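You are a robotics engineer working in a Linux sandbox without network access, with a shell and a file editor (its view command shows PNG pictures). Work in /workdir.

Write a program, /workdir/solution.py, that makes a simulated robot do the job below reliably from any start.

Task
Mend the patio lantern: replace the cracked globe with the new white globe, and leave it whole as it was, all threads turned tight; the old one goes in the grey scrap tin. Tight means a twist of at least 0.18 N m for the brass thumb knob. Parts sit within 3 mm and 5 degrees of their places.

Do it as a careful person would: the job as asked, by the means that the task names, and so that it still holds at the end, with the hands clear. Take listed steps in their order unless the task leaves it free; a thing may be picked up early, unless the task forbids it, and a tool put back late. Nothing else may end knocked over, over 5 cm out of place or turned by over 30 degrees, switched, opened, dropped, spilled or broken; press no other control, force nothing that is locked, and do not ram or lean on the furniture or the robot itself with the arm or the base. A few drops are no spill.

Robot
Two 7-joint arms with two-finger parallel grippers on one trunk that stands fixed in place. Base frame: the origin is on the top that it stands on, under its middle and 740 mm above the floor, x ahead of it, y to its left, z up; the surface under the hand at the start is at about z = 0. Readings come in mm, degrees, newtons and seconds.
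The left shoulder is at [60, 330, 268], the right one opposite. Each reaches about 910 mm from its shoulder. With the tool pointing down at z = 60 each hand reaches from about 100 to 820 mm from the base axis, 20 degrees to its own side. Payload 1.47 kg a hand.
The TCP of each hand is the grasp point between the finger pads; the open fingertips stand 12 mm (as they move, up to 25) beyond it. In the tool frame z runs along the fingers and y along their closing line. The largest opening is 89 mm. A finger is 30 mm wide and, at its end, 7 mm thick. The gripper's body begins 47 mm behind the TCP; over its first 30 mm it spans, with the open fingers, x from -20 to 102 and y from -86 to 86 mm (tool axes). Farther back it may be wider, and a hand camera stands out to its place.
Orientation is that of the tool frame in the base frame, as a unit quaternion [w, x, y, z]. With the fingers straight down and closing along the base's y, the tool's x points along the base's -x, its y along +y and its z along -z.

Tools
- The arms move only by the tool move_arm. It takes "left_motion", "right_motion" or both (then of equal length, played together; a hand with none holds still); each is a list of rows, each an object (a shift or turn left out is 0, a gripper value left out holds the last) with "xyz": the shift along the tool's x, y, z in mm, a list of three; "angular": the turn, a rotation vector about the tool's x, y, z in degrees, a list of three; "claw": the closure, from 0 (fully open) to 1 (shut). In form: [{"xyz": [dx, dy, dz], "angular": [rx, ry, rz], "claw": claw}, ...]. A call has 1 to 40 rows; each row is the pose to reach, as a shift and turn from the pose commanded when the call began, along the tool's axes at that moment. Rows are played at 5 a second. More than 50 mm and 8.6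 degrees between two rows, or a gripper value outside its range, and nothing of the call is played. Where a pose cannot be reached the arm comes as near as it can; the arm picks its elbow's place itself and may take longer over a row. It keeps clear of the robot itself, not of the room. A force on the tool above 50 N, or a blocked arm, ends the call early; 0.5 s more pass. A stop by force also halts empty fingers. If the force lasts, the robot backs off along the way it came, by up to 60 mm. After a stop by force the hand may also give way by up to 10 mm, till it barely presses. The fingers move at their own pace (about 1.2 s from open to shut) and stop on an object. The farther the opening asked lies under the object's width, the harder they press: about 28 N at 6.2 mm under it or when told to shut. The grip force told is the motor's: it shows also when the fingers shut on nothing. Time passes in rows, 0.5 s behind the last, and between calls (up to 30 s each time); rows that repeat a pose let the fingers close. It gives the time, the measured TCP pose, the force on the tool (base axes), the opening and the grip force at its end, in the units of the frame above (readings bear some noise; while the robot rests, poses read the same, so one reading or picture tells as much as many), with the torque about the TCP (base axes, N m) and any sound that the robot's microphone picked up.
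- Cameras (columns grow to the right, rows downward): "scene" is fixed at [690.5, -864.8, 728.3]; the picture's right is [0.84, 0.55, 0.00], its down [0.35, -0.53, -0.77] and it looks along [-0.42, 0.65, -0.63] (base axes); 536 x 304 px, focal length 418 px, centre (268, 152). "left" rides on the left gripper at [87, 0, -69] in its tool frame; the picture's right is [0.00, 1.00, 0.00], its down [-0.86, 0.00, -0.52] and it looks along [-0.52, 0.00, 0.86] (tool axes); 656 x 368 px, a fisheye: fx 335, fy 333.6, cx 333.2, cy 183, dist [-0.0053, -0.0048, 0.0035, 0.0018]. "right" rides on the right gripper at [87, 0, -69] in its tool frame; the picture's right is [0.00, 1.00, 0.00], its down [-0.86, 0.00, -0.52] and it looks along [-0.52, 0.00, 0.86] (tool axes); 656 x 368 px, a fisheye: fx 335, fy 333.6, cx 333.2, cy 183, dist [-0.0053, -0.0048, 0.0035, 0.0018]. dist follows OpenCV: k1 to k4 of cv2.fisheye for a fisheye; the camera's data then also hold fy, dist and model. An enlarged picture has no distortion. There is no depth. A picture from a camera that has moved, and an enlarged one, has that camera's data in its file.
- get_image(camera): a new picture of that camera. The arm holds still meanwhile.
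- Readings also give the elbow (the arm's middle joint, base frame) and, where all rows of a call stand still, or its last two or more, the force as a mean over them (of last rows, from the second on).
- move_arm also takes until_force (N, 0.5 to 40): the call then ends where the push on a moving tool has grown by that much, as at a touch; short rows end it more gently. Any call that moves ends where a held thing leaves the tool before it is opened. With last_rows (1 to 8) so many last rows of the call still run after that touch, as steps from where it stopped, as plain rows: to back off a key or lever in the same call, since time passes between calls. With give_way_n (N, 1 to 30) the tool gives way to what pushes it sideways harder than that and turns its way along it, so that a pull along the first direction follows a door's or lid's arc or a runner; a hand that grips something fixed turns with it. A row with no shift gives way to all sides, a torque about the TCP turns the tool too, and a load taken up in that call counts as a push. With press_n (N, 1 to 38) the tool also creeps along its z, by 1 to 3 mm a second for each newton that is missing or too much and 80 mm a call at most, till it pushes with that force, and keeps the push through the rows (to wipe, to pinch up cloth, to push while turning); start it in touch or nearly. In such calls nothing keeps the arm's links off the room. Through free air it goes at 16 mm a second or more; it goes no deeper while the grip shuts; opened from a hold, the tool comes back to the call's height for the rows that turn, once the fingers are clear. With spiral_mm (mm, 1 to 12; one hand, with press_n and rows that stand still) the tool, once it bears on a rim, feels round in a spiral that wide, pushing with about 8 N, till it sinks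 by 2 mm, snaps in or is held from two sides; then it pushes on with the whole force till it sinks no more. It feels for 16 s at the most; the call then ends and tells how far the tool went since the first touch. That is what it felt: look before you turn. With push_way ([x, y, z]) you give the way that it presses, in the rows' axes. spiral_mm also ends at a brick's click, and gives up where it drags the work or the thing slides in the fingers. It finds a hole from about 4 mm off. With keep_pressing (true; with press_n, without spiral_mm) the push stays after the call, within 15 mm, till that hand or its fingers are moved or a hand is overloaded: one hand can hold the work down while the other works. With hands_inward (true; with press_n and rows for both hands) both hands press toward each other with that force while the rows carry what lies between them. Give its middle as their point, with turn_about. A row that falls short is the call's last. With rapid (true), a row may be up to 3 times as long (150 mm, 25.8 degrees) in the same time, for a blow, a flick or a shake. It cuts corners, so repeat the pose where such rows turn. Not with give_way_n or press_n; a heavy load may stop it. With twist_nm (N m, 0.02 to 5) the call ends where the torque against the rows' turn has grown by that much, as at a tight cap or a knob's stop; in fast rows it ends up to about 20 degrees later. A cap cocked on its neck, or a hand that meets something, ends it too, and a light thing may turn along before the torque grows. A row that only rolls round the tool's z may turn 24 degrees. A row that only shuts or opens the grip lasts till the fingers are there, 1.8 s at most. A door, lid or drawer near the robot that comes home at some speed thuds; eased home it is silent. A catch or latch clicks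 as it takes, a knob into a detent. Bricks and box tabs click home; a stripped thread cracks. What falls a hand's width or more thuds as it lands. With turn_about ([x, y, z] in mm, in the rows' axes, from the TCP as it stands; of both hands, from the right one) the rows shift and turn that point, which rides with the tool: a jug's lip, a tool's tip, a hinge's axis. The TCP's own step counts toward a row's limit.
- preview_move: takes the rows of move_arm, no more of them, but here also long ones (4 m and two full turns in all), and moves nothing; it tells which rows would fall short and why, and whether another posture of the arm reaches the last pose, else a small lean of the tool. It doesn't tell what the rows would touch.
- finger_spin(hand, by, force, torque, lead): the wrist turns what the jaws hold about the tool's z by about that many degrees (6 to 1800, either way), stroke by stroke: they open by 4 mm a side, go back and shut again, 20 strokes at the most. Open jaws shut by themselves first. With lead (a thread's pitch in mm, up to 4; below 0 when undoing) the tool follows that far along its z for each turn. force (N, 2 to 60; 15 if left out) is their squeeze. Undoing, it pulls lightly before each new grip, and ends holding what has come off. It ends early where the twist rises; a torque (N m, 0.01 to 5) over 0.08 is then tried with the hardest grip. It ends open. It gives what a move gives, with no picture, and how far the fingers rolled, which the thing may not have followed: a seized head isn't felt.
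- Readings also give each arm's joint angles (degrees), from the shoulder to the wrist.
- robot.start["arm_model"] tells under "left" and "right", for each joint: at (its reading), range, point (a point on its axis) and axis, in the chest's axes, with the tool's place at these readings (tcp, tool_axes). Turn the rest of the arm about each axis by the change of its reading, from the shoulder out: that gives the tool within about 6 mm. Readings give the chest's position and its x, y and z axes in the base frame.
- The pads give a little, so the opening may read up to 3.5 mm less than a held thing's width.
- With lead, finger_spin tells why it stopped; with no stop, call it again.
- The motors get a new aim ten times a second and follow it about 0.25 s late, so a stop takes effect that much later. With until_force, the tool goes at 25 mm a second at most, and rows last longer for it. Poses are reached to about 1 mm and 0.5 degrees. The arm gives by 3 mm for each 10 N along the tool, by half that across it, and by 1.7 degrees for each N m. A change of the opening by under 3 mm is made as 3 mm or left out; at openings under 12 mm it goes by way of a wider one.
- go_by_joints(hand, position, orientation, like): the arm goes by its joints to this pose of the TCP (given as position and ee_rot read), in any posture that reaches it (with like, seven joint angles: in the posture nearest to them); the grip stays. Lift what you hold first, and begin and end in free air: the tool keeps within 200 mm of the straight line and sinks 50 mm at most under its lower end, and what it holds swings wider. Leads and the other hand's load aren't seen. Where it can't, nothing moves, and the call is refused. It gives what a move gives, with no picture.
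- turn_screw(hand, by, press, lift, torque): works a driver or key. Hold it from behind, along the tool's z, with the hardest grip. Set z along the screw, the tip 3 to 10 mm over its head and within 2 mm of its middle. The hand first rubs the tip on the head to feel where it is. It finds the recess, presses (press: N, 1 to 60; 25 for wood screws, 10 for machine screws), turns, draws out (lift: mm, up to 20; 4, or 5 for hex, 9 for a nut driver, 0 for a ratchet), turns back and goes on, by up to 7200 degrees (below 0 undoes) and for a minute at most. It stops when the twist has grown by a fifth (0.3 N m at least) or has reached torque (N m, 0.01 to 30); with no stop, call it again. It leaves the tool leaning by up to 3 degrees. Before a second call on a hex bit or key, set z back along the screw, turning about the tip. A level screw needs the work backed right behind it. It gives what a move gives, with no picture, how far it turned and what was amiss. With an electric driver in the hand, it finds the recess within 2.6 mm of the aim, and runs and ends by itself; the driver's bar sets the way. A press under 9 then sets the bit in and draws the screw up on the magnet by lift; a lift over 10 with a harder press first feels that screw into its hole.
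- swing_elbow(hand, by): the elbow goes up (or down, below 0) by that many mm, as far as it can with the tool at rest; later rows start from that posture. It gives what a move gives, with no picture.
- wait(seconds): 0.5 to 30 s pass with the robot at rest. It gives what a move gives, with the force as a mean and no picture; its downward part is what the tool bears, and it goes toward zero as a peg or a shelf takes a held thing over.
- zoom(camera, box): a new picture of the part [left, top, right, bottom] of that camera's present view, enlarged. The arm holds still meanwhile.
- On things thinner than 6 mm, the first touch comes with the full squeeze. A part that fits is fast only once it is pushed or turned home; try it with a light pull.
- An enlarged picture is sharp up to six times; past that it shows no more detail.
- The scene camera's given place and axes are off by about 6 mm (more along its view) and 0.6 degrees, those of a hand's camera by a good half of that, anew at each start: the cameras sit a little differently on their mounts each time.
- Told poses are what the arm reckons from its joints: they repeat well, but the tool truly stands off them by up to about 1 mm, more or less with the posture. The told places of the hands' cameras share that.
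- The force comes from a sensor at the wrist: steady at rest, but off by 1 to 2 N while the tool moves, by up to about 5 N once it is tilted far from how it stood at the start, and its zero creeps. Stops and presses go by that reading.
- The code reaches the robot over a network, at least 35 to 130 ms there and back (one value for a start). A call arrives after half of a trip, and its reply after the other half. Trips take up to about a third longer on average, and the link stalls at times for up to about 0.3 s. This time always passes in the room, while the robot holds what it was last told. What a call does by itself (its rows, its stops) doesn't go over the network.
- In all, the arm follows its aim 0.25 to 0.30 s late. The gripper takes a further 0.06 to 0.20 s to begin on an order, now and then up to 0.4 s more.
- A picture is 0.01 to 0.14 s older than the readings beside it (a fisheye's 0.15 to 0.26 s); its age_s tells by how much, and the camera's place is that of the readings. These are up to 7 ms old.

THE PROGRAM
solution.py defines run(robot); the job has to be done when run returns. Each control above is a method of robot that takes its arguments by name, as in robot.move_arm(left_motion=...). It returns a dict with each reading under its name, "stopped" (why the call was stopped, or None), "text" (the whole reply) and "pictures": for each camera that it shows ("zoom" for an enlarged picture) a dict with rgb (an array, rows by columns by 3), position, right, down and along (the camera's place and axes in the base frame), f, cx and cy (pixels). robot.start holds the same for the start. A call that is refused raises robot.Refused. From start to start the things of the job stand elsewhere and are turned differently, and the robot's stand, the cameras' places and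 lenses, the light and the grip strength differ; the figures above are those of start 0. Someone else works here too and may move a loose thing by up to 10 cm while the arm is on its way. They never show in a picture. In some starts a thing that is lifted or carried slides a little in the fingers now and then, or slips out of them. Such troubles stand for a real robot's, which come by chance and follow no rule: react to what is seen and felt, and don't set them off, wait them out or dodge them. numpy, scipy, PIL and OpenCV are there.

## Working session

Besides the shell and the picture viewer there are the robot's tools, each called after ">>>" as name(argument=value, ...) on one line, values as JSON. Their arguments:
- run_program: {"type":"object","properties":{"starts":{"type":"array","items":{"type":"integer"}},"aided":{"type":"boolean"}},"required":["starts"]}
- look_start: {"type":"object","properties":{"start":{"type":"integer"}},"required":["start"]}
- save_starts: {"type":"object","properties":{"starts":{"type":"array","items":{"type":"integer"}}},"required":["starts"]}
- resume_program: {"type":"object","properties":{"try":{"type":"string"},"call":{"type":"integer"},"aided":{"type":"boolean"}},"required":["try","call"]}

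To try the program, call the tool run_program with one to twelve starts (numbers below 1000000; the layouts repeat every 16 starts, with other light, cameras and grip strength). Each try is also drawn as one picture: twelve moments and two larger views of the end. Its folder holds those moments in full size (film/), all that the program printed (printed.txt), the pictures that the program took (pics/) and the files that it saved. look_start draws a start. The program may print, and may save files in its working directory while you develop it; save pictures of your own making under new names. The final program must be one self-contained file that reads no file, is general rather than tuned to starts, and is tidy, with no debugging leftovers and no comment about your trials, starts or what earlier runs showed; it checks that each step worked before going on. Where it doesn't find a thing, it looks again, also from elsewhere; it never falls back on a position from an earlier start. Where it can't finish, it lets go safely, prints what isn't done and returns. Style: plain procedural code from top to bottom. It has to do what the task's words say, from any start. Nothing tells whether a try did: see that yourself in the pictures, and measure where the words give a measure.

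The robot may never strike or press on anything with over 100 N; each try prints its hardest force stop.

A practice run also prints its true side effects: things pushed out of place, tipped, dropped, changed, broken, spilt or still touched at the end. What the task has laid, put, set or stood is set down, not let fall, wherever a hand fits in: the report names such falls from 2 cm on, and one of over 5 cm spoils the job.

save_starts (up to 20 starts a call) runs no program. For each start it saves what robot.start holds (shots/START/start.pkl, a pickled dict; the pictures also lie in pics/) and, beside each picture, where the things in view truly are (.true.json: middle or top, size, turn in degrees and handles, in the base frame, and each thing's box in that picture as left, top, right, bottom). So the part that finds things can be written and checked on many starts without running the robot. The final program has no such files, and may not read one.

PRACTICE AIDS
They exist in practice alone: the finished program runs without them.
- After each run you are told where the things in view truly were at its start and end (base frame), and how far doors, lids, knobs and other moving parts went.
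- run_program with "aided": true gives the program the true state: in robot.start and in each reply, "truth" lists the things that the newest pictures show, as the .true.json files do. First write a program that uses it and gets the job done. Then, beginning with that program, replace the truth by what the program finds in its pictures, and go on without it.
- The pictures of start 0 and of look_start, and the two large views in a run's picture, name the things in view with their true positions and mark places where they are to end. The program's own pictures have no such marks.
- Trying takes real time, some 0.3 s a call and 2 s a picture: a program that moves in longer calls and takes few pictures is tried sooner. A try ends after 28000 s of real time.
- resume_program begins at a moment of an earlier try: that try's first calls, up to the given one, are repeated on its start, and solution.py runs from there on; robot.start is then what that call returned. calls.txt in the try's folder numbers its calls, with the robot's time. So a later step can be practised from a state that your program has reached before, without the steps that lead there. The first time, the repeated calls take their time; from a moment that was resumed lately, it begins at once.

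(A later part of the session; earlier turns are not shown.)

```bash
cd /workdir && cat src/c_geom.py; cat runs/072_start8423/pics/312_zoom.json; sed -n 246,300p runs/072_start8423/calls.txt | tr '\n' ';'; cat dev/mkres.py dev/x_res.py dev/x_hem.py
```

```text
# ---------------------------------------------------------------- geometry

UP = np.array([0.0, 0.0, 1.0])


def turn(vector):
    """Rotation matrix of a rotation vector in degrees."""
    return Rotation.from_rotvec(np.asarray(vector, float), degrees=True).as_matrix()


def from_quat(q):
    return Rotation.from_quat([q[1], q[2], q[3], q[0]]).as_matrix()


def to_quat(rot):
    x, y, z, w = Rotation.from_matrix(rot).as_quat()
    return [float(w), float(x), float(y), float(z)]


def unit(v):
    return v / (np.linalg.norm(v, axis=-1, keepdims=True) + 1e-12)


def apart(a, b):
    """The distance between points, seen from above."""
    return np.linalg.norm(a[..., :2] - b[..., :2], axis=-1)


def wrap(angle):
    return (angle + 180.0) % 360.0 - 180.0


def heading(v):
    return np.degrees(np.arctan2(v[..., 1], v[..., 0]))


def level(angle):
    """Horizontal unit vector(s) with that heading."""
    a = np.radians(angle)
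    return np.stack([np.cos(a), np.sin(a), 0.0 * a], -1)


def frame_of(axis):
    """A rotation matrix whose z column is the given axis."""
    x = unit(np.cross([0.0, 1.0, 0.0] if abs(axis[1]) < 0.8 else [1.0, 0.0, 0.0], axis))
    return np.column_stack([x, np.cross(axis, x), axis])


def lean_of(axis):
    return np.degrees(np.arccos(np.clip(axis[2], -1.0, 1.0)))


def leaning(way, lean):
    """The rotation that tips what stands upright toward a heading."""
    return turn([0, 0, way]) @ turn([0, lean, 0])


def tip_reach(opening):
    """How far the fingertips stand beyond the TCP."""
    return float(np.interp(opening, [0, 13, 27, 45, 58, 71, 89], [24.1, 24.9, 24.8, 23.3, 21.4, 18.2, 12]))


def tip_drop(rot, opening):
    """How far under the TCP the lowest corner of the fingertips lies."""
    return 15 * abs(rot[..., 2, 0]) + (opening / 2 + 7) * abs(rot[..., 2, 1]) - tip_reach(opening) * rot[..., 2, 2]


def tool_down(yaw, tilt=0.0):
    """Tool(s) pointing down with the camera toward the heading yaw; tilt swings the fingers that way."""
    yaw, tilt = np.broadcast_arrays(yaw, tilt)
    out, cos, sin = level(yaw), np.cos(np.radians(tilt))[..., None], np.sin(np.radians(tilt))[..., None]
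    return np.stack([out * cos + UP * sin, np.cross(-UP, out), out * sin - UP * cos], -1)


def yaw_of(rot):
    return heading(np.cross(UP, rot[..., 1]))


def tilt_of(rot):
    return np.degrees(np.arctan2(rot[..., 2, 0], -rot[..., 2, 2]))
{"position": [564.8, 121.5, 123.4], "right": [-0.74, -0.6725, -0.0011], "down": [-0.5761, 0.6331, 0.517], "along": [-0.347, 0.3833, -0.856], "f": 1459.5, "cx": 336.3, "cy": 180.8, "age_s": 0.195}246 394.6 s zoom;247 395.9 s move_arm;248 397.1 s move_arm;249 398.3 s move_arm;250 399.9 s move_arm;251 402.4 s move_arm;252 403.4 s move_arm;253 405.8 s move_arm;254 410.4 s move_arm;255 414.2 s move_arm;256 414.2 s get_image;257 418.4 s move_arm;258 418.5 s get_image;259 422.6 s move_arm;260 422.7 s get_image;261 429.9 s move_arm;262 429.9 s zoom;263 434.1 s move_arm;264 434.2 s zoom;265 438.4 s move_arm;266 438.5 s zoom;267 448.4 s move_arm;268 448.5 s zoom;269 451.8 s move_arm;270 451.8 s zoom;271 453.4 s move_arm;272 454.2 s move_arm;273 461.0 s move_arm;274 462.1 s move_arm;275 464.0 s move_arm;276 464.0 s get_image;277 468.2 s move_arm;278 468.3 s get_image;279 472.5 s move_arm;280 472.6 s get_image;281 477.9 s move_arm;282 478.0 s zoom;283 482.6 s move_arm;284 482.7 s get_image;285 486.9 s move_arm;286 486.9 s get_image;287 491.1 s move_arm;288 491.2 s get_image;289 498.2 s move_arm;290 498.2 s zoom;291 502.4 s move_arm;292 502.4 s zoom;293 506.6 s move_arm;294 506.7 s zoom;295 516.6 s move_arm;296 516.6 s zoom;297 519.9 s move_arm;298 520.0 s zoom;299 521.5 s move_arm;300 522.3 s move_arm;# usage: mkres.py rundir call first_step_index doubt... -> dev/x_res.py, which goes on from that call with notes rebuilt from the truth
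exec(open('/workdir/dev/common.py').read())
import re,base64,zlib
d,callno,first,doubts=sys.argv[1],int(sys.argv[2]),int(sys.argv[3]),sys.argv[4:]
l=[x for x in open(d+'/log.txt') if ' calibrate ' in x][0]; m=[np.array(x.split(),float) for x in re.findall(r'\[([^\]]*)\]',l)[:2]]; mount=np.concatenate([m[0],np.radians(m[1])]); hand=l.split()[3]
F=sorted(glob.glob(d+'/v*.pkl')); job=job_of(d); assert not place_things(job,[load_view(f) for f in F[:6]])
T={}
for c in pickle.load(open(d+'/calls.pkl','rb'))[:callno]: T.update({t['name']:t for t in c['r'].get('truth',[]) or []})
TN={'base':'lantern base','new globe':'new white globe','old globe':'cracked globe','guard':'wire guard','hood':'lantern hood','knob':'brass thumb knob'}
for n,(s,_,_) in job.parts.items():
    if TN[n] in T:
        c=np.array(T[TN[n]]['centre']); on=apart(c,np.array(T['lantern base']['centre']))<25
        job.parts[n]=s,np.append(T['lantern base']['centre'][:2] if on else c[:2],PARTS[n][1] if on else 0.),UP
for n in doubts: job.parts[n]=job.parts[n][0],job.parts["base"][1]+UP*170,UP
blob=base64.b64encode(zlib.compress(pickle.dumps(dict(parts=job.parts,tin=job.tin,leaflet=job.leaflet,table=job.table,room=job.room,start={k:v for k,v in job.robot.start.items()},mount=mount,hand=hand,first=first,doubts=doubts)))).decode()
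open('/workdir/dev/x_res.py','w').write('''
import base64, zlib, pickle
RES = pickle.loads(zlib.decompress(base64.b64decode(%r)))
_mk = make_arm
def make_arm(hand, start):
    arm = _mk(hand, RES['start']); arm.aim, arm.aim_rot = np.array(start[hand + '_position'], float), from_quat(start[hand + '_ee_rot']); return arm
def survey(job):
    for k in ('parts', 'tin', 'leaflet', 'table', 'room'): setattr(job, k, RES[k])
    job.robot.start = RES['start']; job.risen = None if RES['first'] > 1 else 0.0
def choose_worker(job):
    arm = next(a for a in job.arms if a.hand == RES['hand']); arm.mount = RES['mount']; return arm
_att = attempt; COUNT = [0]
def attempt(job, step, *a):
    COUNT[0] += 1
    if COUNT[0] <= RES['first']: return
    def once(job, *a):
        if RES['doubts']: names, RES['doubts'] = RES['doubts'], []; raise Mishap('resumed', *names)
        step(job, *a)
    _att(job, once, *a)
'''%blob)

import base64, zlib, pickle
RES = pickle.loads(zlib.decompress(base64.b64decode('eJzs3V+Ma1l23/czmv9SAjQgI7hwEOA85OHGMIRSQTAqiVJD16SkshjRdNGkSZMq7u4a1lS5aqrY1X1n+urO3BzJnj8dNxBGulIAAxGYpwAxBBCIH+y8zH6PH/iYRAhyAgQIAiQQkackD3H6z/n9SuurkVQ9o0EDM2fD0vgzq1Ytbl7y7HX2qW1Xn/m9yaeLD8e3Xj1977PL1+/ffuvVB//Xz7zx+luLV5effu/fuH32teXzX5if390vfuFrz27evnr9/v7156/e+9fm94vzu9u33r5/dv72q9999d5nP/zJV+99/vYrH/3I777qFt9+9eVPvfHqu69OXz3tfqr76W+/uvz8e5/9ytvPl4sPUn7m4uDVu9/7KPrp9z71y696vd6v/av3x4f/q1u8/eqNd7/85MPXl77V+fA/qzc/+s/3x6v3w5efu/ziB1Uuf+5P1vh5Zf2psfvSB1nfffXeF+9uvlJ+9ebujcX7r/yj//yLfte7TeW/kcMr+Ksf/LbbxTea33ZZ/gW/50/N5Fc6/j2f/eqz1++/8upy70f4HZ+5vLt7/1ccfMxf0Tn7E7/i+vbujVeXnY/7Kxb+Fc/e+/TbV7evLk/+7F9x9teWf/BPPvNu5/Lp6fEvP/2l+Kb+Bf8Uuy/xH7b5Z/38zeL1i5vF23/OP+a/+Vt7X/un3/tHnb/9D5/+u/N/vgx1f7VzUX2I77z/b/H262/c/IBPxa//3Kd+/a9/6juvLl9772fe+MU/+fn95g/6/B79rwef+sGfxXa0ox3taEc72tGOdrSjHe1oRzva0Y52tKMd7WhHO9rRjna0ox3taEc72tGOdrSjHe1oRzva0Y52tKMd7WhHO9rRjna0ox3taEc72tGOdrSjHe1oRzva0Y52tKMd7WhHO9rRjna0ox3taEc72tGOdrSjHe1oRzva0Y52tKMd7WhHO9rRjna0ox0fc3zqL3t80hP6MY6/9PfqJ/fN+st/q35i36wfx1v1E/pe/Vjeqp/MN+vH9Fb9JL5ZP7a36ifu3fpxvlM/Me/Wj/tN+ol6w9r36vGjfa8eP9r36vGjfa8eP9r36vGjfa8eP9r36vGjfaseP9r36vGjfa8+xmjfq8eP9r16/Gjfq8eP9r16/Gjfq8eP9r16/GjfqseP9r16/Gjfq48x2vfq8aN9rx4/2vfq8aN9rx4/2vfq8aN9rx4/2rfq8aN9rx4/2vfq8aN9rz7GaN+rx4/2vXr8aN+rx4/2vXr8aN+qx4/2vXr8aN+rx4/2vXr8aN+rjzHa9+jxo32nfrTRvlUfa7Rv1ccY7Vv1MUb7Vj1+tO/V40f7Xn2M0b5Vjx/te/X40b5Xjx/te/X40b5Xjx/te/UxRvtePX6079XjR/tePX6079Xjxw/9Xv0Uvlk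f/21p36uP8Qlq36uP/V799L1ZP8R79VP7wfoR3qufujfrR3mvftrerPZz9fjxI7xXn8TL/UTHD/9efRKv9pMdP/R79Um82E94/LDv1SfxWj/p8UO+V5/ES/3Exw/3Xn0Sr/STHz/Ee/XT+rH6IfYZfmo/Vj/U/tUn/Zo/qdG+VY8f7Vv1+NG+VY8f7Vv1+NG+VY8f7Vv1+NG+VY8f7Vv1+NG+VY8f7Vv1+NG+V48f7Vv1+NG+VY8f7Vv1MUb7Vj1+tG/V48cPfFfat+oHjj/nDWnfKow/9/1o36ow/vyPTvtW/cnRfnQeP9r36vGjfaseP9r36mOM9r1qRzva0Y52tKMd7WhHO9rRjna0ox3taEc72tGOdrSjHe1oRzva0Y52tKMd7WhHO9rRjna0ox3taEc72tGOdrSjHe1oRzva0Y52tKMd7WhHO9rRjna0ox3taEc72tGOdrSjHe1oRzva0Y52tKMd7WhHO9rRjna04yd9/N7//TMf/V9evf3qjfc+c39397VX7/2Vt86vls9/4a3l629fvX7zC/M3L5/d3Lx672e/fHf79cU7Jx/gd1/9O7/16luvnr73uSbae++Lb119bXlzdb5469Xl5y6/2C2+/ery57776vTV0+6nul/o/sx3Xl2+9t7PXP3Sq3e/99F/++nLv9Lr9X7tX70/Pvxf3eL91/Dulzv93ymK3e8Vxc/+flF88f3/+cLvf+QP/vO/ea0o/uXPfvTff/CfH/zs//KFj/77D/7zg5wPp/LF28XVVy/fuLv/s1/NO+/X+mD2n33/fz7z/v98vnlPPv3+/3zu/f/5IPapJl40P/Pp5uc+1fzMR7UWbz57/626u/3BtT79fq2ff/fL+X/+337j7vP/4x9/6b/+//7wd/7LP/jn3//f7/7qG/3n/1n+6Lfvvh//Za7033+p+S+qD//35ndy/LkmvvvH+Rf/u1/6bPdbf/j9Z7/4//yTi//rj78/ePrXfuU//acv+fMf1ckv8//w7n/x37//f77/Bx/873f/zy996H/r3fzlvX/5t/7wj/6P7//+p//FxR/9V3/0pXe/+f9+7+Uvv5M/nOsXzu+WN6/fvn7/A6ZafDjV99/W5tP01bu7r7z/wfjc1+9unn1t8epX/+a//9+efFD7vc+8fr94/dWvdv7Zf/7H/9N/8N379744//ri/u0/66Pz7Q9/Z6mPhT4G+ufWR+Gjl3f74adw8c6r7hfe+/x8eXd1+/YP+KW//q///ocfgZ9/92ibvti8v7/x0TtVfjMH5xfRCS7g9W9Gd+D6eXQFl3B+B/XhAl5/A/Xh+uuoD5dwfob6cAGv30Z9uH4L9eESzveoDxfw+k3Uh+sl6sMl43d4PbeoD3e+hvwb5F8jH+78A+RfIf8S+XDnq8i/QP4C+XDnK8g/R/4byIc7ryM/wXPknyE+Q3yK+ATxMeIjxJ90op/C+/ABfAgfwcfwCdyFe9FVH/FTxAeIDxEfIT5GfIL4FPEZ4meIz+EU3Xkd+W9EZ7g6R/5XkL9APlxdIP+ryL9EPlxdIf8fIP8a+XB1g/yvIf8W+XB1F10uEYdruPNm9Bou7qMTnOHyLdRvXDTfQ62HstZDOcEFrPVQ7sBaD+UKLmGth64PF7DWQ9eHtR66PlzCWg9dHy5grYeuD2s9dH24hLUeuj5cwFoPXR/Weuj6cMn4HV7PLerDWg+df4P8a+TDWg+dfxWt9dD5sNZD518gf4F8WOuh88+R/wbyYa2Hzk/wHPlniM8QnyI+QXyM+AjxIeIDxE8R7yPeg7vwCXwMH8GH8AG8Dz+Fn8AajneQD+/DB/AhfAQfwydwF+5Fa/1/eP8RHyA+RHyE+BjxCeJTxGeInyE+h1O01v+Hz390hrX+P3y/kL9APqz1/+H7jfxL5MNa/x+uL8i/Rj6s9f/h+ob8W+TDWv8frq+IwzWs9f/h+o7699EJznCJ9Z7rf3qGfLj8OvLhGu58A68fLt5B/cbV32/qfTMH+/68cYIL2PfnjTuw788bV3AJ+/5c9eEC9v256sO+P1d9uIR9f676cAH7/lz1Yd+fqz5cwr4/V324gH1/rvqw789VHy4Zv4v2/bnqw74/V/5NtO/PlQ/7/lz5V9G+P1c+7Ptz5V8gfxFdwL4/V/55tO/PlQ/7/lz5CZ5H+/5c8RniU8QniI8RHyE+RHyA+CnifcR7cBc+gY/hI/gQPoD34afwE7gZD/EO8uF9+AA+hI/gY/gE7sK9aO9H+P1HfID4EPER4mPEJ4hPEZ8hfob4HE7R3o/w5z86w96P8PcL+YvoDHs/wt9v5F9GZ9j7Eb6+IP86OsPej/D1Dfm30Rn2foSvr4jDNez9CF/fUf8+OsEZ9n6E1x/Uhztvoz5cPEN9OMPqZx7WX9SH1c8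8rO+oj/5F/UzRXCe9v9LY+yuNE1zA3l9p3IG9v6LrMlzC3l9RfbiAvb+i+rD3V1QfLmHvr6g+XMDeX1F92Psrqg+XsPdXVB8uYO+vqD7s/RXVh0vG76K9v6L6sPdXlH8T7f0V5cPeX1H+VbT3V5QPe39F+RfIX0QXsPdXlH8e7f0V5cPeX1F+gufR3l9RfIb4FPEJ4mPER4gPER8gfop4H/Ee3IVP4GP4CD6ED+B9+Cn8BNZwvIN8eB8+gA/hI/gYPoG7cC/a+yt+/xEfID5EfIT4GPEJ4lPEZ4ifIT6HU7T3V/z5j86w91f8/UL+IjrD3l/x9xv5l9EZ9v6Kry/Iv47OsPdXfH1D/m10hr2/4usr4nANe3/F13fUv49OcIa9v+L1B/Vh9TMP6xvqP4tOcIa9P+P1F/Vh7894fUd99C/en/l7jZu/OJG9X9PY+zX6ebiAvV/TuAN7v6ZxBZew92tUHy5g79eoPuz9GtWHS9j7NaoPF7D3a1Qf9n6N6sMl7P0a1YcL2Ps1qg97v0b14ZLxu2jv16g+7P0a5d9Ee79G+bD3a5R/Fe39GuXD3q9R/gXyF9EF7P0a5Z9He79G+bD3a5Sf4Hm092sUnyE+RXyC+BjxEeJDxAeInyLeR7wHd+ET+Bg+gg/hA3if8Q7y4SP4GD6Bu3Av2vspfn8QHyA+RHyE+BjxCeJTxGeInyE+h1O091P8+YzOsPdT/PlH/iI6w95P8fcP+ZfRGfZ+ir//yL+OzrD3U3z9Qf5tdIa9n+LrH+JwDXs/xddf1L+PTnCGvZ/i9QH1Ye+neP1B/WfRCc6w91O8PqI+7P0Ur7+oz35D/UhznVL/IRew91sae79F+XABe7+lcQf2fouum3AJe79F9eEC9n6L6sPeb1F9uIS936L6cAF7v0X1Ye+3qD5cwt5vUX24gL3fovqw91tUHy4Zv4v2fovqw95vUf5NtPdblA97v0X5V9Heb1E+7P0W5V8gfxFdwN5vUf55tPdblA97v0X5CZ5He79F8RniU8QniI8RHyE+RHyA+CnifcR7cBc+gY/hI/gQPmC8g3z4GD6Bu3Av2vsdnj/iA8SHiI8QHyM+QXyK+AzxM8TncIr2foc/f9EZ9n6HP9/IX0Rn2Psd/n4h/zI6w97v8Pcb+dfRGfZ+h68vyL+NzrD3O3x9QxyuYe93+PqK+vfRCc6w9zt8/Ud92PsdXl9Q/1l0gjPs/Q6vf6gPe7/D6yvqs79Q//F3G2u/o3EBe/+jsfc/lA8XsPc/Gndg7380ruAS9v6H6sMF7P0P1Ye9/6H6cAl7/0P14QL2/ofqw97/UH24hL3/ofpwAXv/Q/Vh73+oPlwyfhft/Q/Vh73/ofybaO9/KB/2/ofyr6K9/6F82Psfyr9A/iK6gL3/ofzzaO9/KB/2/ofyEzyP9v6H4jPEp4hPEB8jPkJ8iPgA8VPE+4j34C58Ah/DR/Ah4x3kwydwF+5Fe//C80N8gPgQ8RHiY8QniE8RnyF+hvgcTtHev/DnKzrD3r/w5xf5i+gMe//C3x/kX0Zn2PsX/v4i/zo6w96/8PUD+bfRGfb+ha9fiMM17P0LXz9R/z46wRn2/oWv76gPe//C6wfqP4tOcIa9f+H1DfVh7194/UR99g/qL5rriPcvdB8Dr78V7f2Mxt7P0O+DC9j7GY07sPczdJ2DS9j7GaoPF7D3M1Qf9n6G6sMl7P0M1YcL2PsZqg97P0P14RL2fobqwwXs/QzVh72fofpwyfhdtPczVB/2fobyb6K9n6F82PsZyr+K9n6G8mHvZyj/AvmL6AL2fobyz6O9n6F82PsZyk/wPNr7GYrPEJ8iPkF8jPgI8SHiA8RPEe8j3oO78Al8DB/RHfw8fAJ34V60+omH+SA+QHyI+AjxMeITxKeIzxA/Q3wOp2jvT/jzFJ1h70/484r8RXSGvT/h7wvyL6Mz7P0Jf1+Rfx2dYe9P+HqB/NvoDHt/wtcrxOEa9v6Er5eofx+d4Ax7f8LXc9SHvT/h9QL1n0UnOMPen/B6hvqw9ye8XqI++wf1F3+nsfYjGhew+gm5A9ffjPZ+hX4f7P0K/T7Y+xWNK7iEvV+h+nABe79C9WHvV6g+XMLer1B9uIC9X6H6sPcrVB8uYe9XqD5cwN6vUH3Y+xWqD5eM30V7v0L1Ye9XKP8m2vsVyoe9X6H8q2jvVygf9n6F8i+Qv4guYO9XKP882vsVyoe9X6H8BM+jvV+h+AzxKeITxMeIjxAfIj5A/BTxPuI9uAufwMfwUQdx+ATuwr1o70f49SM+QHyI+AjxMeITxKeIzxA/Q3wOp2jvR/jzE51h70f484n8RXSGvR/h7wfyL6Mz7P0Ifz+Rfx2dYe9H+PqA/NvoDHs/wtcnxOEa9n6Er4+ofx+d4Ax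7P8LXb9SHvR/h9QH1n6E+nGHvR3j9Qn3Y+xFeH1Gf/YL6ieY64P0I3WfA3o9o3IHVPzj/RbT3H5QPe/9B1yW4hL3/oNcPF7D3H1Qf9n6Bfv5t/Dzs/QK9XriEvV+g1wsXsPcLVB/2foHqwyXjd9HeL1B92PsFyr+J9n6B8mHvFyj/Ktr7BcqHvV+g/AvkL6IL2PsFyj+P9n6B8mHvFyg/wfNo7xcoPkN8ivgE8THiI8SHiA8QP0W8j3gP7sIn8DF81EEcPoG7cC/a+wN+/YgPEB8iPkJ8jPgE8SniM8TPEJ/DKdr7A/78RGfY+wP+fCJ/EZ1h7w/4+4H8y+gMe3/A30/kX0dn2PsDvj4g/zY6w94f8PUJcbiGvT/g6yPq30cnOMPeH/D1G/Vh7w94fUD9Z6gPZ9j7A6oP17D3B7yeoT7XczjLv97Etb43LmCv9407sNd7xX8T8efRFVzCXs/1+uAC9nouvx3dgb1e6/XAJez1Wq8HLmCv16oPe71Wfbhk/C7a67Xqw16vlX8T7fVa+bDXa+VfRXu9Vj7s9Vr5F8hfRBew12vln0d7vVY+7PVa+QmeR3u9VnyG+BTxCeJjxEeIDxEfIH6KeB/xHtyFT+Bj+KiDOHwCd+FetNdrv37EB4gPER8hPkZ8gvgU8RniZ4jP4RTt9dqfn+gMe7325xP5i+gMe7329wP5l9EZ9nrt7yfyr6Mz7PXa1wfk30Zn2Ou1r0+IwzXs9drXR9S/j05whr1e+/qN+rDXa68P8DeiC66PsNfPX2viWi8bF7DXz8Yd2OtnY6+PjUvY66PqwwXs9U/13oqu4BL2+qd6cAF7/VN92Ouf6sMl43fRXv9UH/b6p/ybaK9/yoe9/in/Ktrrn/Jhr3/Kv0D+IrqAvf4p/zza65/yYa9/yk/wPNrrn+IzxKeITxAfIz5CfIj4APFTxPuI9+AufAIf0x38PNyFe9Fe7/x6ER8gPkR8hPgY8QniU8RniJ8hPodTtNc7f16iM+z1zp9H5C+iM+z1zt8H5F9GZ9jrnb+PyL+OzrDXO18PkH8bnWGvd74eIQ7XsNc7Xw9R/z46wRn2eufrNerDXu9U/xvRBdcv2OvbrzZxrWeNC9jrW+MO7PWtcQV7fVP+29Fer5QPl7DXK71+uIC9Xqk+7PVK9eGS8btor1eqD3u9Uv5NtNcr5cNer5R/Fe31Svmw1yvlXyB/EV3AXq+Ufx7t9Ur5sNcr5Sd4Hu31SvEZ4lPEJ4iPER8hPkR8gPgp4n3Ee3AXPoG1PjkOd+FetNcnvz7EB4gPER8hPkZ8gvgU8RniZ4jP4RTt9cmfj+gMe33y5w/5i+gMe33y5x/5l9EZ9vrk7x/yr6Mz7PXJ33/k30Zn2OuTrz+IwzXs9cnXP9S/j05whr0++fqM+rDXJ/1+rDdef/7DJq71pnEBe/1p3IG9/jSuYK8visMl7PVFrw8uYK8ven2w1xfVh0vG76K9vqg+7PVF+TfRXl+UD3t9Uf5VtNcX5cNeX5R/gfxFdAF7fVH+ebTXF+XDXl+Un+B5tNcXxWeITxGfID5GfIT4EPEB4qeI9xHvwV1Y64fjcC/a64frIz5AfIj4CPEx4hPEp4jPED9DfA6naK8f/vePzrDXD3++kL+IzrDXD3++kX8ZnWGvH/5+If86OsNeP/z9Rv5tdIa9fvj6gjhcw14/fH1D/fvoBGfY64evv6gPe/3Q79N68TebelofGhew14vGHdjrReMKLmGvH/p5uIS9fuj1wgXs9UOvF/b6ofpwyfhdtNcP1Ye9fij/Jtrrh/Jhrx/Kv4r2+qF82OuH8i+Qv4guYK8fyj+P9vqhfNjrh/ITPI/2+qH4DPEp4hPEx4iPEB8iPkD8FPE+4j24C2v9cBzuRXv9cH3EB4gPER8hPkZ8gvgU8RniZ4jP4RTt9cP//tEZ9vrhzxfyF9EZ9vrhzzfyL6Mz7PXD3y/kX0dn2OuHv9/Iv43OsNcPX18Qh2vY64evb6h/H53gDHv98PUX9WGvH7/c/H6tD40L2OtF4w7s9aJxBZewz2uqPlzA/ntJ1Yf99xWqD3t9UhwuYa9Pen1wAXt90uuDvT6pPlwyfhft9Un1Ya9Pyr+J9vqkfNjrk/Kvor0+KR/2+qT8C+QvogvY65Pyz6O9Pikf9vqk/ATPo70+KT5DfIr4BPEx4iPEh4gPED9FvI94D+7SHfx8tNcj10N8gPgQ8RHiY8QniE8RnyF+hvgcTtFej/zvHZ1hr0f+PCF/EZ1hr0f+PCP/MjrDXo/8fUL+dXSGvR75+4z82+gMez3y9QRxuIa9Hvl6hvr30QnOsNcjX29RH9777cZ/o/n9Wn8aF7DXo8Yd2OtR4wouYa9Hqg8XsNcj1Ye9Hqk+XMJen/TzcAl7fdLrhQvY65N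eL+z1SfXhkvG7aK9Pqg97fVL+TbTXJ+XDXp+UfxXt9Un5sNcn5V8gfxFdwF6flH8e7fVJ+bDXJ+UneB7t9UnxGeJTxCeIjxEfIT5EfID4KeJ9xHtwl+7g56O9Prke4gPEh4iPEB8jPkF8ivgM8TPE53CK9vrkf+/oDHt98ucJ+YvoDHt98ucZ+ZfRGfb65O8T8q+jM+z1yd9n5N9GZ9jrk68niMM17PXJ1zPUv49OcIa9Pvl6i/pw< truncated 1948170 characters >0Aqf19TsDW293Yw9XQ1VHPzcnA1UHfxU7Px/VEbKRPemJYRlLkhdLTT+5fWZh+/XFxbGn27cLk65kPP3949eTelY7irOhoV5MoG7V0N43CYOOviZqcjFhIkNvIo8GlGXTz5qk0YRw2iEf4+C1i39PUyGYFaobgGOZFRJhmspCDc8YpP42/udfacKa57vS7X26tzL1gpXJKu37OFc9RGf58RTTMJfq5nGcaCcjZjNjcMzQvnX3GyuN4hzDFDWj/+uJKR1PB9YGaibd3Wemb61/PMLweWZ4bFY2NL9KvTYldwzTtBXR7ZGF6eF5U2J97tjA1+my4v7I028nBdPt3irKyEvTJlBDjNV045iyOBqRs9h/r2FQmIi8+KRnUeklhE1lKgjnlcvaj+NHl0q2x0YytHK52pIDCS2m6ZZVkGksK2UTbE7wx5hNwVnEfaZGloBhvd8Z9zqWZFTlBNu5TTC2risvQjTfWpiRZ9giOhyugNylWwjeuxcEuRqs3wb39enRNwRkuqnszjEY2vWktc00hTr12KxmTwvpuy9pd2zcpHfxeR223nvouPfUf9dV36mvgjo7qDzrK23VVthuo7zDR3GWqtdNca+cJWNo7LbR+tNTcYaH+vbXG9/Za2+3Vt1ke2+So9q2v4a5wi4Oxdscy3NXzA/RKI0xqYk40Jdv05DgP5nvcLvIdrgx+eTHyTVP064aoV3Xhr+pCX18M/9ASNQlQ3hM3R2R8tlNIynDBdFsE8GsM126NmmyOfF8fgi5nNcGw/YB24hEL3YTXl2MXL+HkNTqbDSbjnBehNjBrdE25isEfgNfvGyLGmqI+NES+rQ3HTO3GyKk24XxP3FJf0kp/yjKmasbPdsbNdMfTCDYQ7WSi1SmLQLSJX8/1piJedyVPdiS9b4r/+ULk8/JwhOwLgucVUSNlkcPFYQ8Lgx8XhYyWh/9SI3hzUfimUfihJW6yI3GmJ2XhcjpNYZ/8dOPUb0Crb+f/iZANwA0L29mfbuUBy/7zAaPYpRiBTX4pv98vflARfj7MKMVZJcVVPdVdM9VDK8VNI8VdMwX3tdO9gVbrZxFkI2oHGOUGGAJ258AWjvjp5wbonwo0zAs0yg82YQFeGPkRbJQfZAgYjQsTOY1YDkgB4jWidmEYitYwByQa+LUlFrqjsWfNFuByGRW9YacyjsPrqnj7KiqAVyc6ouosxbkOu9Uu9WkuDelujRnuqCen/nJTpkczlsTdm7M8KA7buTbZgfmZcyif6gy8u+9swEBR8JWSUGDQ18ojAZrZulYRjjvlETcxeTOKwDriRgU8BOAW3KuNuV8Xe6dGeAvxWninNhYwGqD5RoUA3ucKRnZGXStjUV8A0OFDwNnPBfedC+o7F4xF9fOhQ3AcTkDyLhgoFdRn+4c4aB7+Yf1mebEtpAxXRGiWphAQmS3rMRF7E9OekUcKO87a1sSvObzGSri8lIKspJQEXhRoyJSLJmB1PzYeQrU1QG1MqyQfRaqzfRW9yxrWX0ZDObxexdrfksyAEaBThmvV0TCXNG+2LI1tOxp34a+KiM6kOsMKIRqMS5KLFF1tmESccXAWxMmGtSUlePLNVy+xAo8/S2L7N2vdbQ0qTse2V2Y0nk+6eD6xpjAuLdLFWu+Q0p5NR3ZuOL7/G121fWbGQIpVrS21HO31Pd1MfDzNEa8D7cKDbMOD7IL9rYN9LSMDbTJjvU8nB6RHu4d4mHnY6bpYa9uaq1mbqdpYqNvbaDmwiC5rDQszFQtTZURt9Do7JlrGBkcMdA5qa+wFom2mf8jNTksIeB3pHB9q7+dsaKS5T/nQtmMHt+lq7HOy0/HxNPX3Noetp7uRu4uBs70OkGs3R0N/T6u4KN+MxHBg1hdK84bvDQFYf14an5/6FWj17IefX4/evd598XRCkNDVKMPLpCTCui7Otj7OZtX//lFVPggU+8PrB4CqXADHV/VnZqWyglA+QqHYIjzlatqLiOmI0dSSxiOAwguTTx/cbANyDRR7iaI92Es+8mNcS1OjLPKDpX6ssPhsapfzunFmVfqM1dg/sUEwnP8aZTliK9S5vnW1vrPl7MvRfvIJ//+bO/OoJrJ8j7OGsMgiiHurLErrCAiyhAAJC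IRdCPu+JpAQtoSwiaKggICiGBRQRFtlUURkEe22BbXtVlvtVtt2Q0HUtnt65s3MeTNz3jlv/ni/370VcN4yM38+zj1lpapSVSnr1qe+v/tbJoh9gKR2AV4/J+naiIWcsPgmHbmm2WBe0YhsOkyPJcZuwOvE6+c3798e6zxcl5IYuslhrcVCeAXEgWCWrvacwNXFkRnoAiySwYwxiVOVTVOFk1saNTIbuUlea9Uem1qM3yZ2K6rNifMGiwwPzZUIIdZsFoprylmtuRzicxmHtLTnM6hoMZnNSN0QFNSE13AmNG85BTe+QtDc+1idhOzWAOuA6JsZG5gt0KOYppHX6CtOGrGEGy8mOVKWzOUMx8xmJkyKM0ualXSB7SoLp42feLhYcwHTSOo1XghuK87m1S6OK9w2rfR2t/b1sPX1sOG7W/uQhjNuVt4Ad+eVno7LXews1i7WXW6kscpYw9pUY62ZxsbF2q6f6PmsNQ6xt4jjrMzwtZUEbyiOdKyI27wr2W1vpte+LO+DOfz2fP/ukuDeqsiLe+KvtmTcbBPd6ZQ8OCZ70CUDoN/vyP2uM/fhMcnDY1Jo94+I77Vl3wfatuc+Oip5eiLvxRnMlDJ9Vg4NNPLMAMC6dPZCKcmFokRej1S8I1lTnpzM+75T/F2H+GFn7gOyn+/axU+OS1+eBtYXz5wFNCumeotfnil6caZ4qk/x4jTMg+4mxvB+Yg8/W4YlP06XPDutxBJdJ4rvd8juHJbeVknvHJbdPZx/WyX7ulXyFeI7506b5H573uOugscniLjuUZIsZ+XTwGuir9EMPlbzgXidoePZpV3vR3fOjmKC8feXd/+M0dlNv7vW+Ou1xt9P7nt/Ze/Vg+JmsU+JcJMi2qUkxhWn0S7KWJxRRLvCEiB4OSjuRJDboLV5MC1P4lYkAcc9q5K9ENmpOJYNvN6N5TWxsGa9aEudCEQ39TanI9d+jRIBaOcmKSmdKUUfs31YLiTkAEhpbMH7iKdZk0QAM01SQXNeYDO6pQXTBvr6YGHogYKQA4U401ocBg0WNsGuYC0sKUSgt8kjiADH+l9HlML2EmE7TiOOYKy3EIB+Ynv8qerEfqzFmX6+MXOwKfPCvuwhLAiSO0JENLThA2JYMtwC4BYDqUdaaGls2EA6ekg6gg7euVSDA+iB0SCZB0E7N4suoDzPpYW2hw9Kh/bnUsF+ETV7LqKcFOsExT3aKhtT5Y+qCs/slSjT/Dnrl1kaaSGpjeZzkKLWxgANNom5JulQMOkoE7RluUDfkuhr6jFOy3Lpk/d5ErelfqowDmZIZwM9LEkAr/362P0R2TiKTR5F6nhnJm2EhprUzMi1liY8J1CkY/QKWuGMUF/rLyCSBG2AetqGc0HW5DGlQwp/aNBKCrraJJejHlufRXS6WqyQ+iNkjJvEcxFqs9k01wQdqtOkLxHwK4j5nWVhynZztMmIDahWpDVuz22rKzpcV7RLnhIV4GxvY77BypzjbOPH3xQkcANYbw33jI7iJ8b7pyQJ0lOCiDE8JDMlOCM5KDXePzs5UCmN2VWSWlWYKEkNTor0jg3zCAvYHOzvjLlJg90iQj0iw7lhoe6BAudAf2yCLU4CX0doAaTRVCoerrZcV1tfz/VhAU5ZiX7F4ghFrjAnJQgUt9OGZfZkGB12lRDrm4jNJz6GDy1WyIuP9k1PCi3KSwZlvb0sr61l98QXQ89/vPvjD7fv35v4/PK5+7ev3vpi8HBDZXl2lDIpoDY7uCUvrFMR2V0a1V0q/G/DoEYGuqKs+BvXLrx+foup3EFdspGqGBhFSTr9jNGnM8/V1bgY4zYgFd3Vpl/cpFlQZqe+fnTv0tG2ncfadj78duztq28QyqQK9swzRPAbOvb9jKmYyXidzbmTMUnFbxI1zbix4bfIWDbNbjqLR7xx/5uhvlNN48MdTx9eIabsG5S806ReGHH/vkEd26h2Jrp7ko5xT7+gLvH4c95O4YvK88dfTl7t6+poyEoTrrf7xNSYbcAGqAH10NQzF+ms9vtGZ2ygoQGTLZzIbT0cUSIcp/Xcsel+lINUi3nPxC/SJKV0VIg0Rm6jbZwYtLHhq7L2fJF3tRWLSTbIuHPiK4TaEq5D3hPoR5Y+WsgJrzGaDDsXNYrRoS54Q4aeaErKaxJ3ccJrENdmhhbqEl2Y5cwMDeNM9BaBNeYMx0guxtls1VJTOytLF8fVXFcb4LWHyxpoKLRdEd+ujp+4Oq7wcrPmc2x57sBrGx8OTvkettC83W1gFddljYv9CrvVZkuMtUx0NUx1NMz1NBbpaywz0lhtorHOQsthOdtltRHHxthrnQlvnYnPOpPA35iHOS6Kcl2awF2ZylsjDrAtCNtQGu1UFe9Sk+LekOHZLOIdzPVpy/M7Whx4q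nxrf1XU4M64izUJo7uTPm9MnzwgvqWS3DkieXBc9vhU0Y9n5E975M96FC/6S6YGyqYvVECbuVD+drjyp0vbfx7fMTtU8bJX8bBL+vCo9HFX/sNjsu87JI+OSZ+ckD0/Xfi6T/5mABOdAdZf9siB1FO9ipdA7R7F6z4QxZg4BaaY36yXmMR7YAbjswDcP5xUfN8lx3Zc/vC4/FE3epc9OSV/ilhXPD+jeHZG8bKv9PW5iunzlTODmOLs3Wg10Pmn8VqA9YfLNT8hqavfjQDEq2dHdsyOVL+/XPvhat3vJptAXIPQ/t1E07vx+qutOfslfmWxLmXxHOAy0BlkdWk8pySOo4xHfQ0LlWRhOfqheVFeV+KItucOdCPngb6uAeEMjEa3MUGDOKAxVwAzxG1MgORFOlMTN6jmoH3SwGayXO1yJkA3M+KoVpcNGpy/Owvoz4O2Gz/6UC813IkM28GiEJDJh0siQWg3y4Lrxf7782FJRLsy6mh5NGhqkNgndiSerEa38NM1KWdqMJvZqV3JMNO3O+1cfSYI3sGm7KFmEaltnQW8BmqTCteioX1oJKfm6yGsDIJ50i6SUWxYhXTeJx5ozDpP3M8G0aydfb5RRGX1yCF0Dr90uGgcWzFMRw8xzmljh/JHW6XDByUAcUA2CnCU2LkXD8jO7ZdVS8L9XWxWmLHMDbTVtTwosjGwayET4UXM4IyLOJuGbpHK12w6sxCeEtCX0Z1MSx3ajKke4BGldlnRYdIgw3MA2Y0PMeoci1FY8+a5ueq+jNuZtibukzxzUKEY0OyLCGtsmIaRPJoMiQ2Qee7RFE/MwxFjsoinqy4WBKG+NagmNKjjOqkYomeAyVL0YQYzvGiqtTlNwqatCXtbQJ+BetoWJnrrrZf6ezomC30rCpLrKkTV8tS0KB8PpzXum6wCfJ1Cgzy2hnlGbvWOiuTFxfgmJwpSkwPTkoMA2aCsMyivEwIyEgMKsiOqipIqCuJlmWEpUfwEHMXmhAe6hge5hQe7R4RygNcgsYMA4oGuoUFuOBoesDnID4t2UdHt7+OIEtvFhs9dL/BxiIvwlKaHKHKjikSRyUI+19nqN7aL3JyswoLcY6N48TE+gOzkuC3J8X5JsX6ZyWFyWSrAuqpU2t5af/PLkWdP7t6+c7X1SF1xefa26rzTx/ftrczNj/crS9pSneqzJ53fVhB6rER4vDS6uyz2o/FrZuQCR7F3Kx8/+HyWVL2kyU9IYaybc4lQsEQXVdYvKNOvM3ZyJCkaqwkWbwKsXz29Pn7xqGpf+bXxk6+e3kDZ/kytl9Wu42Sk+ytmbJqpgk03uEUHtanZ/C0prDkzR3ZSFoS0r178cO2Lse6ek3vvfnWeWrNpJDgBN8agwfvDq+c4Q+ze12dIWhjU1zT5Kmk0Sxuc8N1bQwO9qu0Vkshwn/VrP4F3GJaOJkkGrktGlvVoKh5a9UqLGWrRJIFd1OOR8pplwKS7pwPHOiSjmRZxC2P8s5lir+y5G16drVSdmJeMPmvTMWiWLoZfsZhKsXMda86nk7nb2SSLmprXuvRlAMHNYuQ2WUVKcjPBYvASwiJ+HawFhnqmaBJnKnPNSWxLMwPCayP0FadlucyNl5BMKdQtfJmlKWYOX2xKeb3ZYZUn8NrFirt5DZeIawpud6fVHKfVILd57tY8Nys+hbW7DY9j4+OxFma8XK24LtawmeOny9YsNTbV1zTW01xooLPIUGepse5KM11rS7bdMgP7VSZOVmauNuZuNuactRbcdebcdQuhea4181xr6oXN2MvW2HvtAl87U6B5iP2iCKfFMW7Lk7xWZ/ja5ASskwVtKAq1l4c7lAmdt8W51qZyG7N4rXlbOuVBJ8vDendEDtTEXKxLuLw/fVIlvtUpuXM87/vPip6dLZ8a3Pb8bBkw9G577u028d0jkm/bJffaJQ86JN8fk/5wIh8E9euz6G82M1D6qk8x1SOf7i+B9qpHMY1e4mXQXgOv+5RTvcoXZAh7qhd0N8j2ipd95S9659vL/vI3g1Vvh7a/G9o+e2HbzEA5UB5gPTNYOTtU9e7ijvcjOwHQH8ZrgNQw/Rl4PVb9dnj77PB2oPbbkWrK61+uquuAXGN4/cUBUZPYpzTGpZQAWhkPyPYoiXVXxLgpYt1LYjnyGDd5jCu04hjXElziDvguI6Wxice4164Mfm22LzRA9h4cyEZ3snps/oDsBrF/A4Z9MZFfDaIt9Vj/i1+X7VMv9qkT8UGAw8d68Za9uaDB/TAcTBqABTrzg0BHq4rD2kuFNDirG+tzJZzaReKzatO6qxJbi7c25wW3l0YDoM/sSj1Tm9qDGUrT++syYNq3J62vDlsvzNSnn63POAvTOizz0V+ffq4hc2BvxtkGWA7bY0q0s3VYSvsct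iwAMehlNGuT4WbEd0vOCDAXZDWK61zANyxETb0vB8TypcOFVzoVn3coLh8pvtyOsB5rKxg5JBsFUh/KH2nNA9YDoC+gHmfaEID7oOzCgYKW0sQoX/s1iwwsDLXRD9yESV+G1DYhA9m01CbNeGbClMY2p+CmAddY8FrPELoz8SOl1mZ4o6ew1tMho9XUAI6kRmQTyOrQOoB6hNeYyvuj9A6a6ixM1ExHPGdQj1MdTQbsWAsYQc0io9h6hnQckGQLJ1ZxLSZrI81HgQ5vOnSeGBYJsjGpqS4xleO4IY0HZ/ItqwNfdEnRECPS4Ammq62hq6lhaqRju9rSl7sxLtw7JyU0LcY/yMcpwNc5BGW1V3QUVrKOEYKS9U1OCABepyYFEv/woPSkwLSkQOB1emKAKDVInhutzIstEkdmJQQkC33iI7yjw7gRIe4orsO4wnDu1hBOsMAVSI3VQATEFQ0+AsEB3P4Y/AXI5ntuAF778zaGBThnJviDvi7Ni8vPigj33+xgt8Rh/XJQ4sJwT+B1UtyWtET/9ERBVmp4UV5KuVxcVZrXcajh6+uXpp49uHP3y72t1YJ4HidkY1yab4EoVJ68ZVeWoEHkXxHjUBVrf0gWcFQZ1V2V3FOXq6mlOR+FR/4MDXVk0pQHd8ffEMM1yRdKi13eVFfdouIUeAcNMUdGn5HUMySb2Rs0a2Nc2OzUN4/ujXeqdnR31D757gqsAtzPvrhFTd9MZrMX5IuU2iTymop6GlNGpjcZHf1yXl9TezjFOuwQjvJZV/353gM/fv85o/2fz1UwITshlnYSi00UN9HX6mLf1+Ggs1Nw2jcffjt29fJn+xtLk2IDneytF5rq6ZAylNAFMLIA622x2TTTCZPQTJu6a9OrqKujRetwkRtb35BsrUfFLLplY9zWvDsHvAYT3w82m/YjhrA0lR+NSaSOZwTibCyQjUKbVq9jEvJ//B9HA6tZ1AzFnqvgiXYw+haBHYSNqp/hNTk3YLY+w3fgNdvM2JBU1ST5wzH+Wn+RKbBbz3KhwRKa0Azt4TiKDbxeZoHiGs3gi01I/WvjlUtNNqxd5gK8dgGlbMVxXs1xXuOB01Wczas9AN+bUW57uVl5u1rzidCGGVTc7raAb0/XNbAN8Br2sN5miaWpnhFLw1hPy9xQ13KB7jJT1prF+rbLjdZ/YuJgzeT8d7Oz9Fi/hLthKUw5dpZuay1cbc3dbM1drM1crE1dbUw5tgvdrU3dYcbGxN3WhGNtzLUx9rQx9rYx8QKRbm3kY2vs96lxqIO50Nky3n1pmvdK0ZbVUoFVQZCtIvzTyuiN1fEOtUmbGtNdDuZw2wv4nYW+nfn8Dql3l8zns6KAXmVwf3noYFXEWG3Mtaaku22ZD7twAP35mcKXGH8tnz1X9nag/E2/8u25ineD294NVr49X/lmoHymv2yqh8C6v2LmXOXMQCWl9vT5qlcD216dq3x9HkT99p/Gdn4Yrf4wuuPdUBWyHsQ1KGvC659Gd/48XvPLldpfruz+Zbzmt1dqP4ztfDe8/d3wDuA1Cu2xXR+u7Pn1GpbR/P31JoD1v11veXe54VJzZm2qhzR4Q07IRmmYY174pjyYhm2ShDjkb3UqjHKBViDcnB/hXBC5uTByc3GUiyLGFXiNAV/JnsDrGnQqA1j77RH77RH51QGRxX6gsgHWTZLARklgU16g2qYdQvOkHSwMPlQY2lqEhuvDivDDyogjpZHtZVEdZcIOzDwWdbQCp12V0d1VsSSAGstef1aNtUJ6amixj5RjFbGwQxDXx7fF99SSBKQYWJ1M2+maJFINJA2m0IDawOje3WlA/O7tsSd2xB+viuvaFoP+aTsTz9QkA6/P1acPNGZeQB2Ntm7QwiMHpIMI6xyUxmQJUcp5o4dALEuHW6XEvi3BsOvDRdBAYgOjScsfVSGvx1QFgPKRQwXDB/Iuwt5aJEMH84ZbZSMHZcNAc1XB6GF5125xaqib9WLgNZrEkdEm7IULQFazSHlNGszFpkPYlljGi01LcVlgDS/ME25ioGdiyF5AihFgzUoc2NKmg1/6dPwLeE2ora+njcoaG3R/xDcsgeeJFvHB1lGnRqQPJmr9A8SiMVxbG1Cqi/ZwHWKa1qc+NtT6hw8TA1q9CB5WTHAWDtuhR6sO5YoW42PGFAokg+TwNoDx12z0x2UyimswgVxMCQSSP0qHpm4GOW9opK+jrjWmq6VhYqBttcLMw8nWl/sbP57D1hDPyHBvYSQ/Jhp4zY+P9kmI25IC+jopEKZxUT5piUGA7JSEgDRC7czkwLyscHlulFwslKaFZsYHpET7xqEPGFcI1IbpVk/g7NZQTmCAM/A6HDnOCQ92C1HzOjgAFLdzoJ+TH9/en28f6GOfKPQuzhFWFiWWy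xKyEgQcJ6sNtpaczTZhga5x0fzUJAG8MGSngrIGWIvKi0XN9VW3JsZmXj58/vRey6E9vpFcz1iXkCyvsJhN+Wn8OmlYS15wXZrbnjSnvZkuqgL/rvLY8y3F48dr24R69D9KVaLKVCqb9TPk+Wn5hdkimWq7yk6aB1cI/m3WyihRpajsBJNhW5Pt/nKjRTDpUz9oUfkmUMD3fn058tc9qwT8ZHNn/BPwN/l/gosE/PgjzDaZE+RbomZdeUZBjgh3RfYmmiHHFvCZGRFZmqLBLE3Z+dHS/31btnpb8Yl/um3cpHpb/j/aFs6yqFBSUKI+S364+hgl9BgCNSFF/8LqSW4H/nUK+DlBzEz+3+7B33367Y3OzFWTVDCri459tFohJn8CvvIKs7o89F9fXVbL7Lx8KbNa7klXi5p1MsolCvVvVJ/y/MzEHz/6ERO/CqPTz2bfFPBm+q5H39nzx7//jbzHNiVR+/89TMCbzrw0uD02XzDx203/ceLAxhn67RnFrqcv/9wg4P3yde8fuoY3CniPplKyGkRtzM4L7C9+5XRXMDF9zPja9Gm+YOJG97XS26Mcunr6rxukH57kCHi/XmneYWdjKOBFZIY9+lP/3+ixA/7I2nf5828EE8Gus7+u2AI7V5+5qJmlkEmyReRX7qV/ombtkqwiFb06u9TXbDlzmTLoHSJq1i8pLJSlZZSL5q6Q+noIeELdq5qnChzmjkxPY27p3HbM+dAfoT5L9dL56ytSSj1oL5N2w7/kzPyfGngVnXoqmNzwJfxj4CXgL7zRAl3opoCfcFKAnUrA+5P6vop9RFdNpitxo7+KpCfpfv4fdzHp2flTnOtAk/+4f/0fq62YLjBZ1sccpfj2R6v9dzLfVvqROx+6wIGPVhfdoVdxMiaA6Ull7z7qQP9kteLPdJ+Tnup+WPwD07+kI/O/UH3C8zO8v+tdPy0jN4WA98H6s2NlnXl//wsnvibdI14wccspo2r5i0gB7w+m336aenw5Xf1h6muexUKWgPd+6zQ3O3GlYEK1kNyM9MZ8H9qexvqrCnaOa1cMCHhHvM+5VpocZL498/pRw4Mi2C6ce9+lD47i8dF9y3PuX+8Y45QhmFj/P+5b6VX6C9U9S3pNffvOXxbm4vPT6bdE0sn5qzLfo5j+LJhgjkYPrV4616PU5/BPz0wJINPNL1TCMzyXlasforFHlWtYrxKq7EI0Q1jwwXzvFkf63P3PCeZS77yP53zPlK/+/JeMce3idhlP/RkB2ayTm1GQrWrWkYnEJapmXbFErihRhbCbWdmFyswSfFg06+QVFGaqMpT2/wU2FGiW')))
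_mk = make_arm
def make_arm(hand, start):
    arm = _mk(hand, RES['start']); arm.aim, arm.aim_rot = np.array(start[hand + '_position'], float), from_quat(start[hand + '_ee_rot']); return arm
def survey(job):
    for k in ('parts', 'tin', 'leaflet', 'table', 'room'): setattr(job, k, RES[k])
    job.robot.start = RES['start']; job.risen = None if RES['first'] > 1 else 0.0
def choose_worker(job):
    arm = next(a for a in job.arms if a.hand == RES['hand']); arm.mount = RES['mount']; return arm
_att = attempt; COUNT = [0]
def attempt(job, step, *a):
    COUNT[0] += 1
    if COUNT[0] <= RES['first']: return
    def once(job, *a):
        if RES['doubts']: names, RES['doubts'] = RES['doubts'], []; raise Mishap('resumed', *names)
        step(job, *a)
    _att(job, once, *a)

# ---- dev: lay parts on their sides against the lantern's base
HEM = [('knob', 'knob'), ('knob', 'knob'), ('knob', 'knob'), ('guard', 'guard'), ('guard', 'new globe')]
def hem(job, name, done):
    if done: return
    done.append(1)
    rng = np.random.default_rng(job.robot.k + int(abs(job.robot.start['left_position'][0]) * 10)); arm = job.worker
    take_turn(job, arm)
    shape, foot, axis = job.parts[name]; L = job.parts['base'][1]; width, height, depth, _ = GRIPS[shape]; op = min(width + 20, 89)
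    r, h = bulk(shape); lean = 87 if shape == 'knob' else 90; D = 48 + np.hypot(r, h / 2) + 45
    # bearings from which it can be pushed
    bear_ = np.arange(0, 360, 15.0); prot = tool_down(bear_, -20)
    c = sum(pose_cost(job, arm, L + level(bear_) * d + UP * 34, prot, 0.0, [name, 'base'] + parts_on_lantern(job)) for d in (90, D + 60)) + 99 * (abs(wrap(bear_ - azimuth_of(arm, L))) > 125)
    c += 99 * (thing_gap(job, L + level(bear_) * D + UP * 10, [name] + parts_on_lantern(job)) < r + 30) + 99 * np.array([apart(GRID[job.table], L + level(x) * (D + 20)).min() > 25 for x in bear_])
    opts = []
    for slant in (-25.0, lean - 35.0):
        rots = tool_down(azimuth_of(arm, foot) + WRISTS, slant); tcps = foot + UP * height - depth * rots[..., 2]
        tcps[:, 2] = np.maximum(tcps[:, 2], 2 + tip_drop(rots, width))
        pc = pose_cost(job, arm, tcps, rots, op, [name]) + (WRISTS / 150) ** 2; k = pc.argmin()
        if pc[k] > 5: continue
        tilt = slant - np.sign(slant) * lean
        for b in bear_[c < 3]:
            spot = L + level(b) * D; lrots = tool_down(azimuth_of(arm, spot) + WRISTS, tilt)
            lc = pose_cost(job, arm, spot + UP * r - (depth + 5) * lrots[..., 2] + UP * 8, lrots, op, [name])
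            opts += [(tcps[k], rots[k], b, spot, lr) for lr, x, w in zip(lrots, lc, WRISTS) if x < 3 and abs(wrap(azimuth_of(arm, spot) + w - b + 90) % 180 - 90) >= 20]
    if not opts: print('SPOILT nothing', name); return
    tcp, rot, b, spot, lrot = opts[rng.integers(len(opts))]
    if name == 'new globe': look_over(job, arm, foot + UP * 30, 195); locate(job, arm, name, 16); tcp = tcp + job.parts[name][1] - foot
    travel(job, arm, np.append(tcp[:2], height_over(job, name, rot, op)), rot, op); move(job, arm, tcp + UP * 4, mm=5); settle(job, arm, tcp, rot)
    grasp(job, arm, name); move(job, arm, arm.aim + UP * 35); check_held(job, arm)
    set_down(job, arm, spot, lrot)
    ax = job.parts[name][2]; out = level(b); ext = h / 2 * abs(ax @ out) + r * np.sqrt(1 - (ax @ out) ** 2)
    rot = tool_down(b, -20); z = tip_drop(rot, 0) + (4 if shape == 'knob' else r - 12)
    travel(job, arm, L + out * (D + ext + 40) + UP * 120, rot, 0.01); move(job, arm, L + out * (D + ext + 40) + UP * z, mm=10)
    move(job, arm, L + out * (48 + 2 * min(ext, r) + 23) + UP * z, mm=2); move(job, arm, arm.aim + out * 25, mm=5); move(job, arm, arm.aim + UP * 130)
    look(job, arm); t = TRUTH[TN[name]]; tb = TRUTH['lantern base']
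    print('SPOILT', name, 'way %.0f dist %.1f tilt %s' % (wrap(heading(ax) - b), apart(np.array(t['centre']), np.array(tb['centre'])), t.get('tilt')), 'base off', f1(np.array(tb['centre'][:2]) - L[:2]), tb['yaw'])
    job.parts[name] = resting_body(shape, L + out * 70, UP)
    raise Mishap('laid on purpose', name)
_attempt = attempt
def attempt(job, step, *a):
    _attempt(job, step, *a)
    for after, name in HEM:
        if step is lay_aside and a == (after,):
            _attempt(job, hem, name, []); tb = TRUTH['lantern base']; print('SPOILT over', name, f1(tb['centre'][:2]), tb['yaw'])
```

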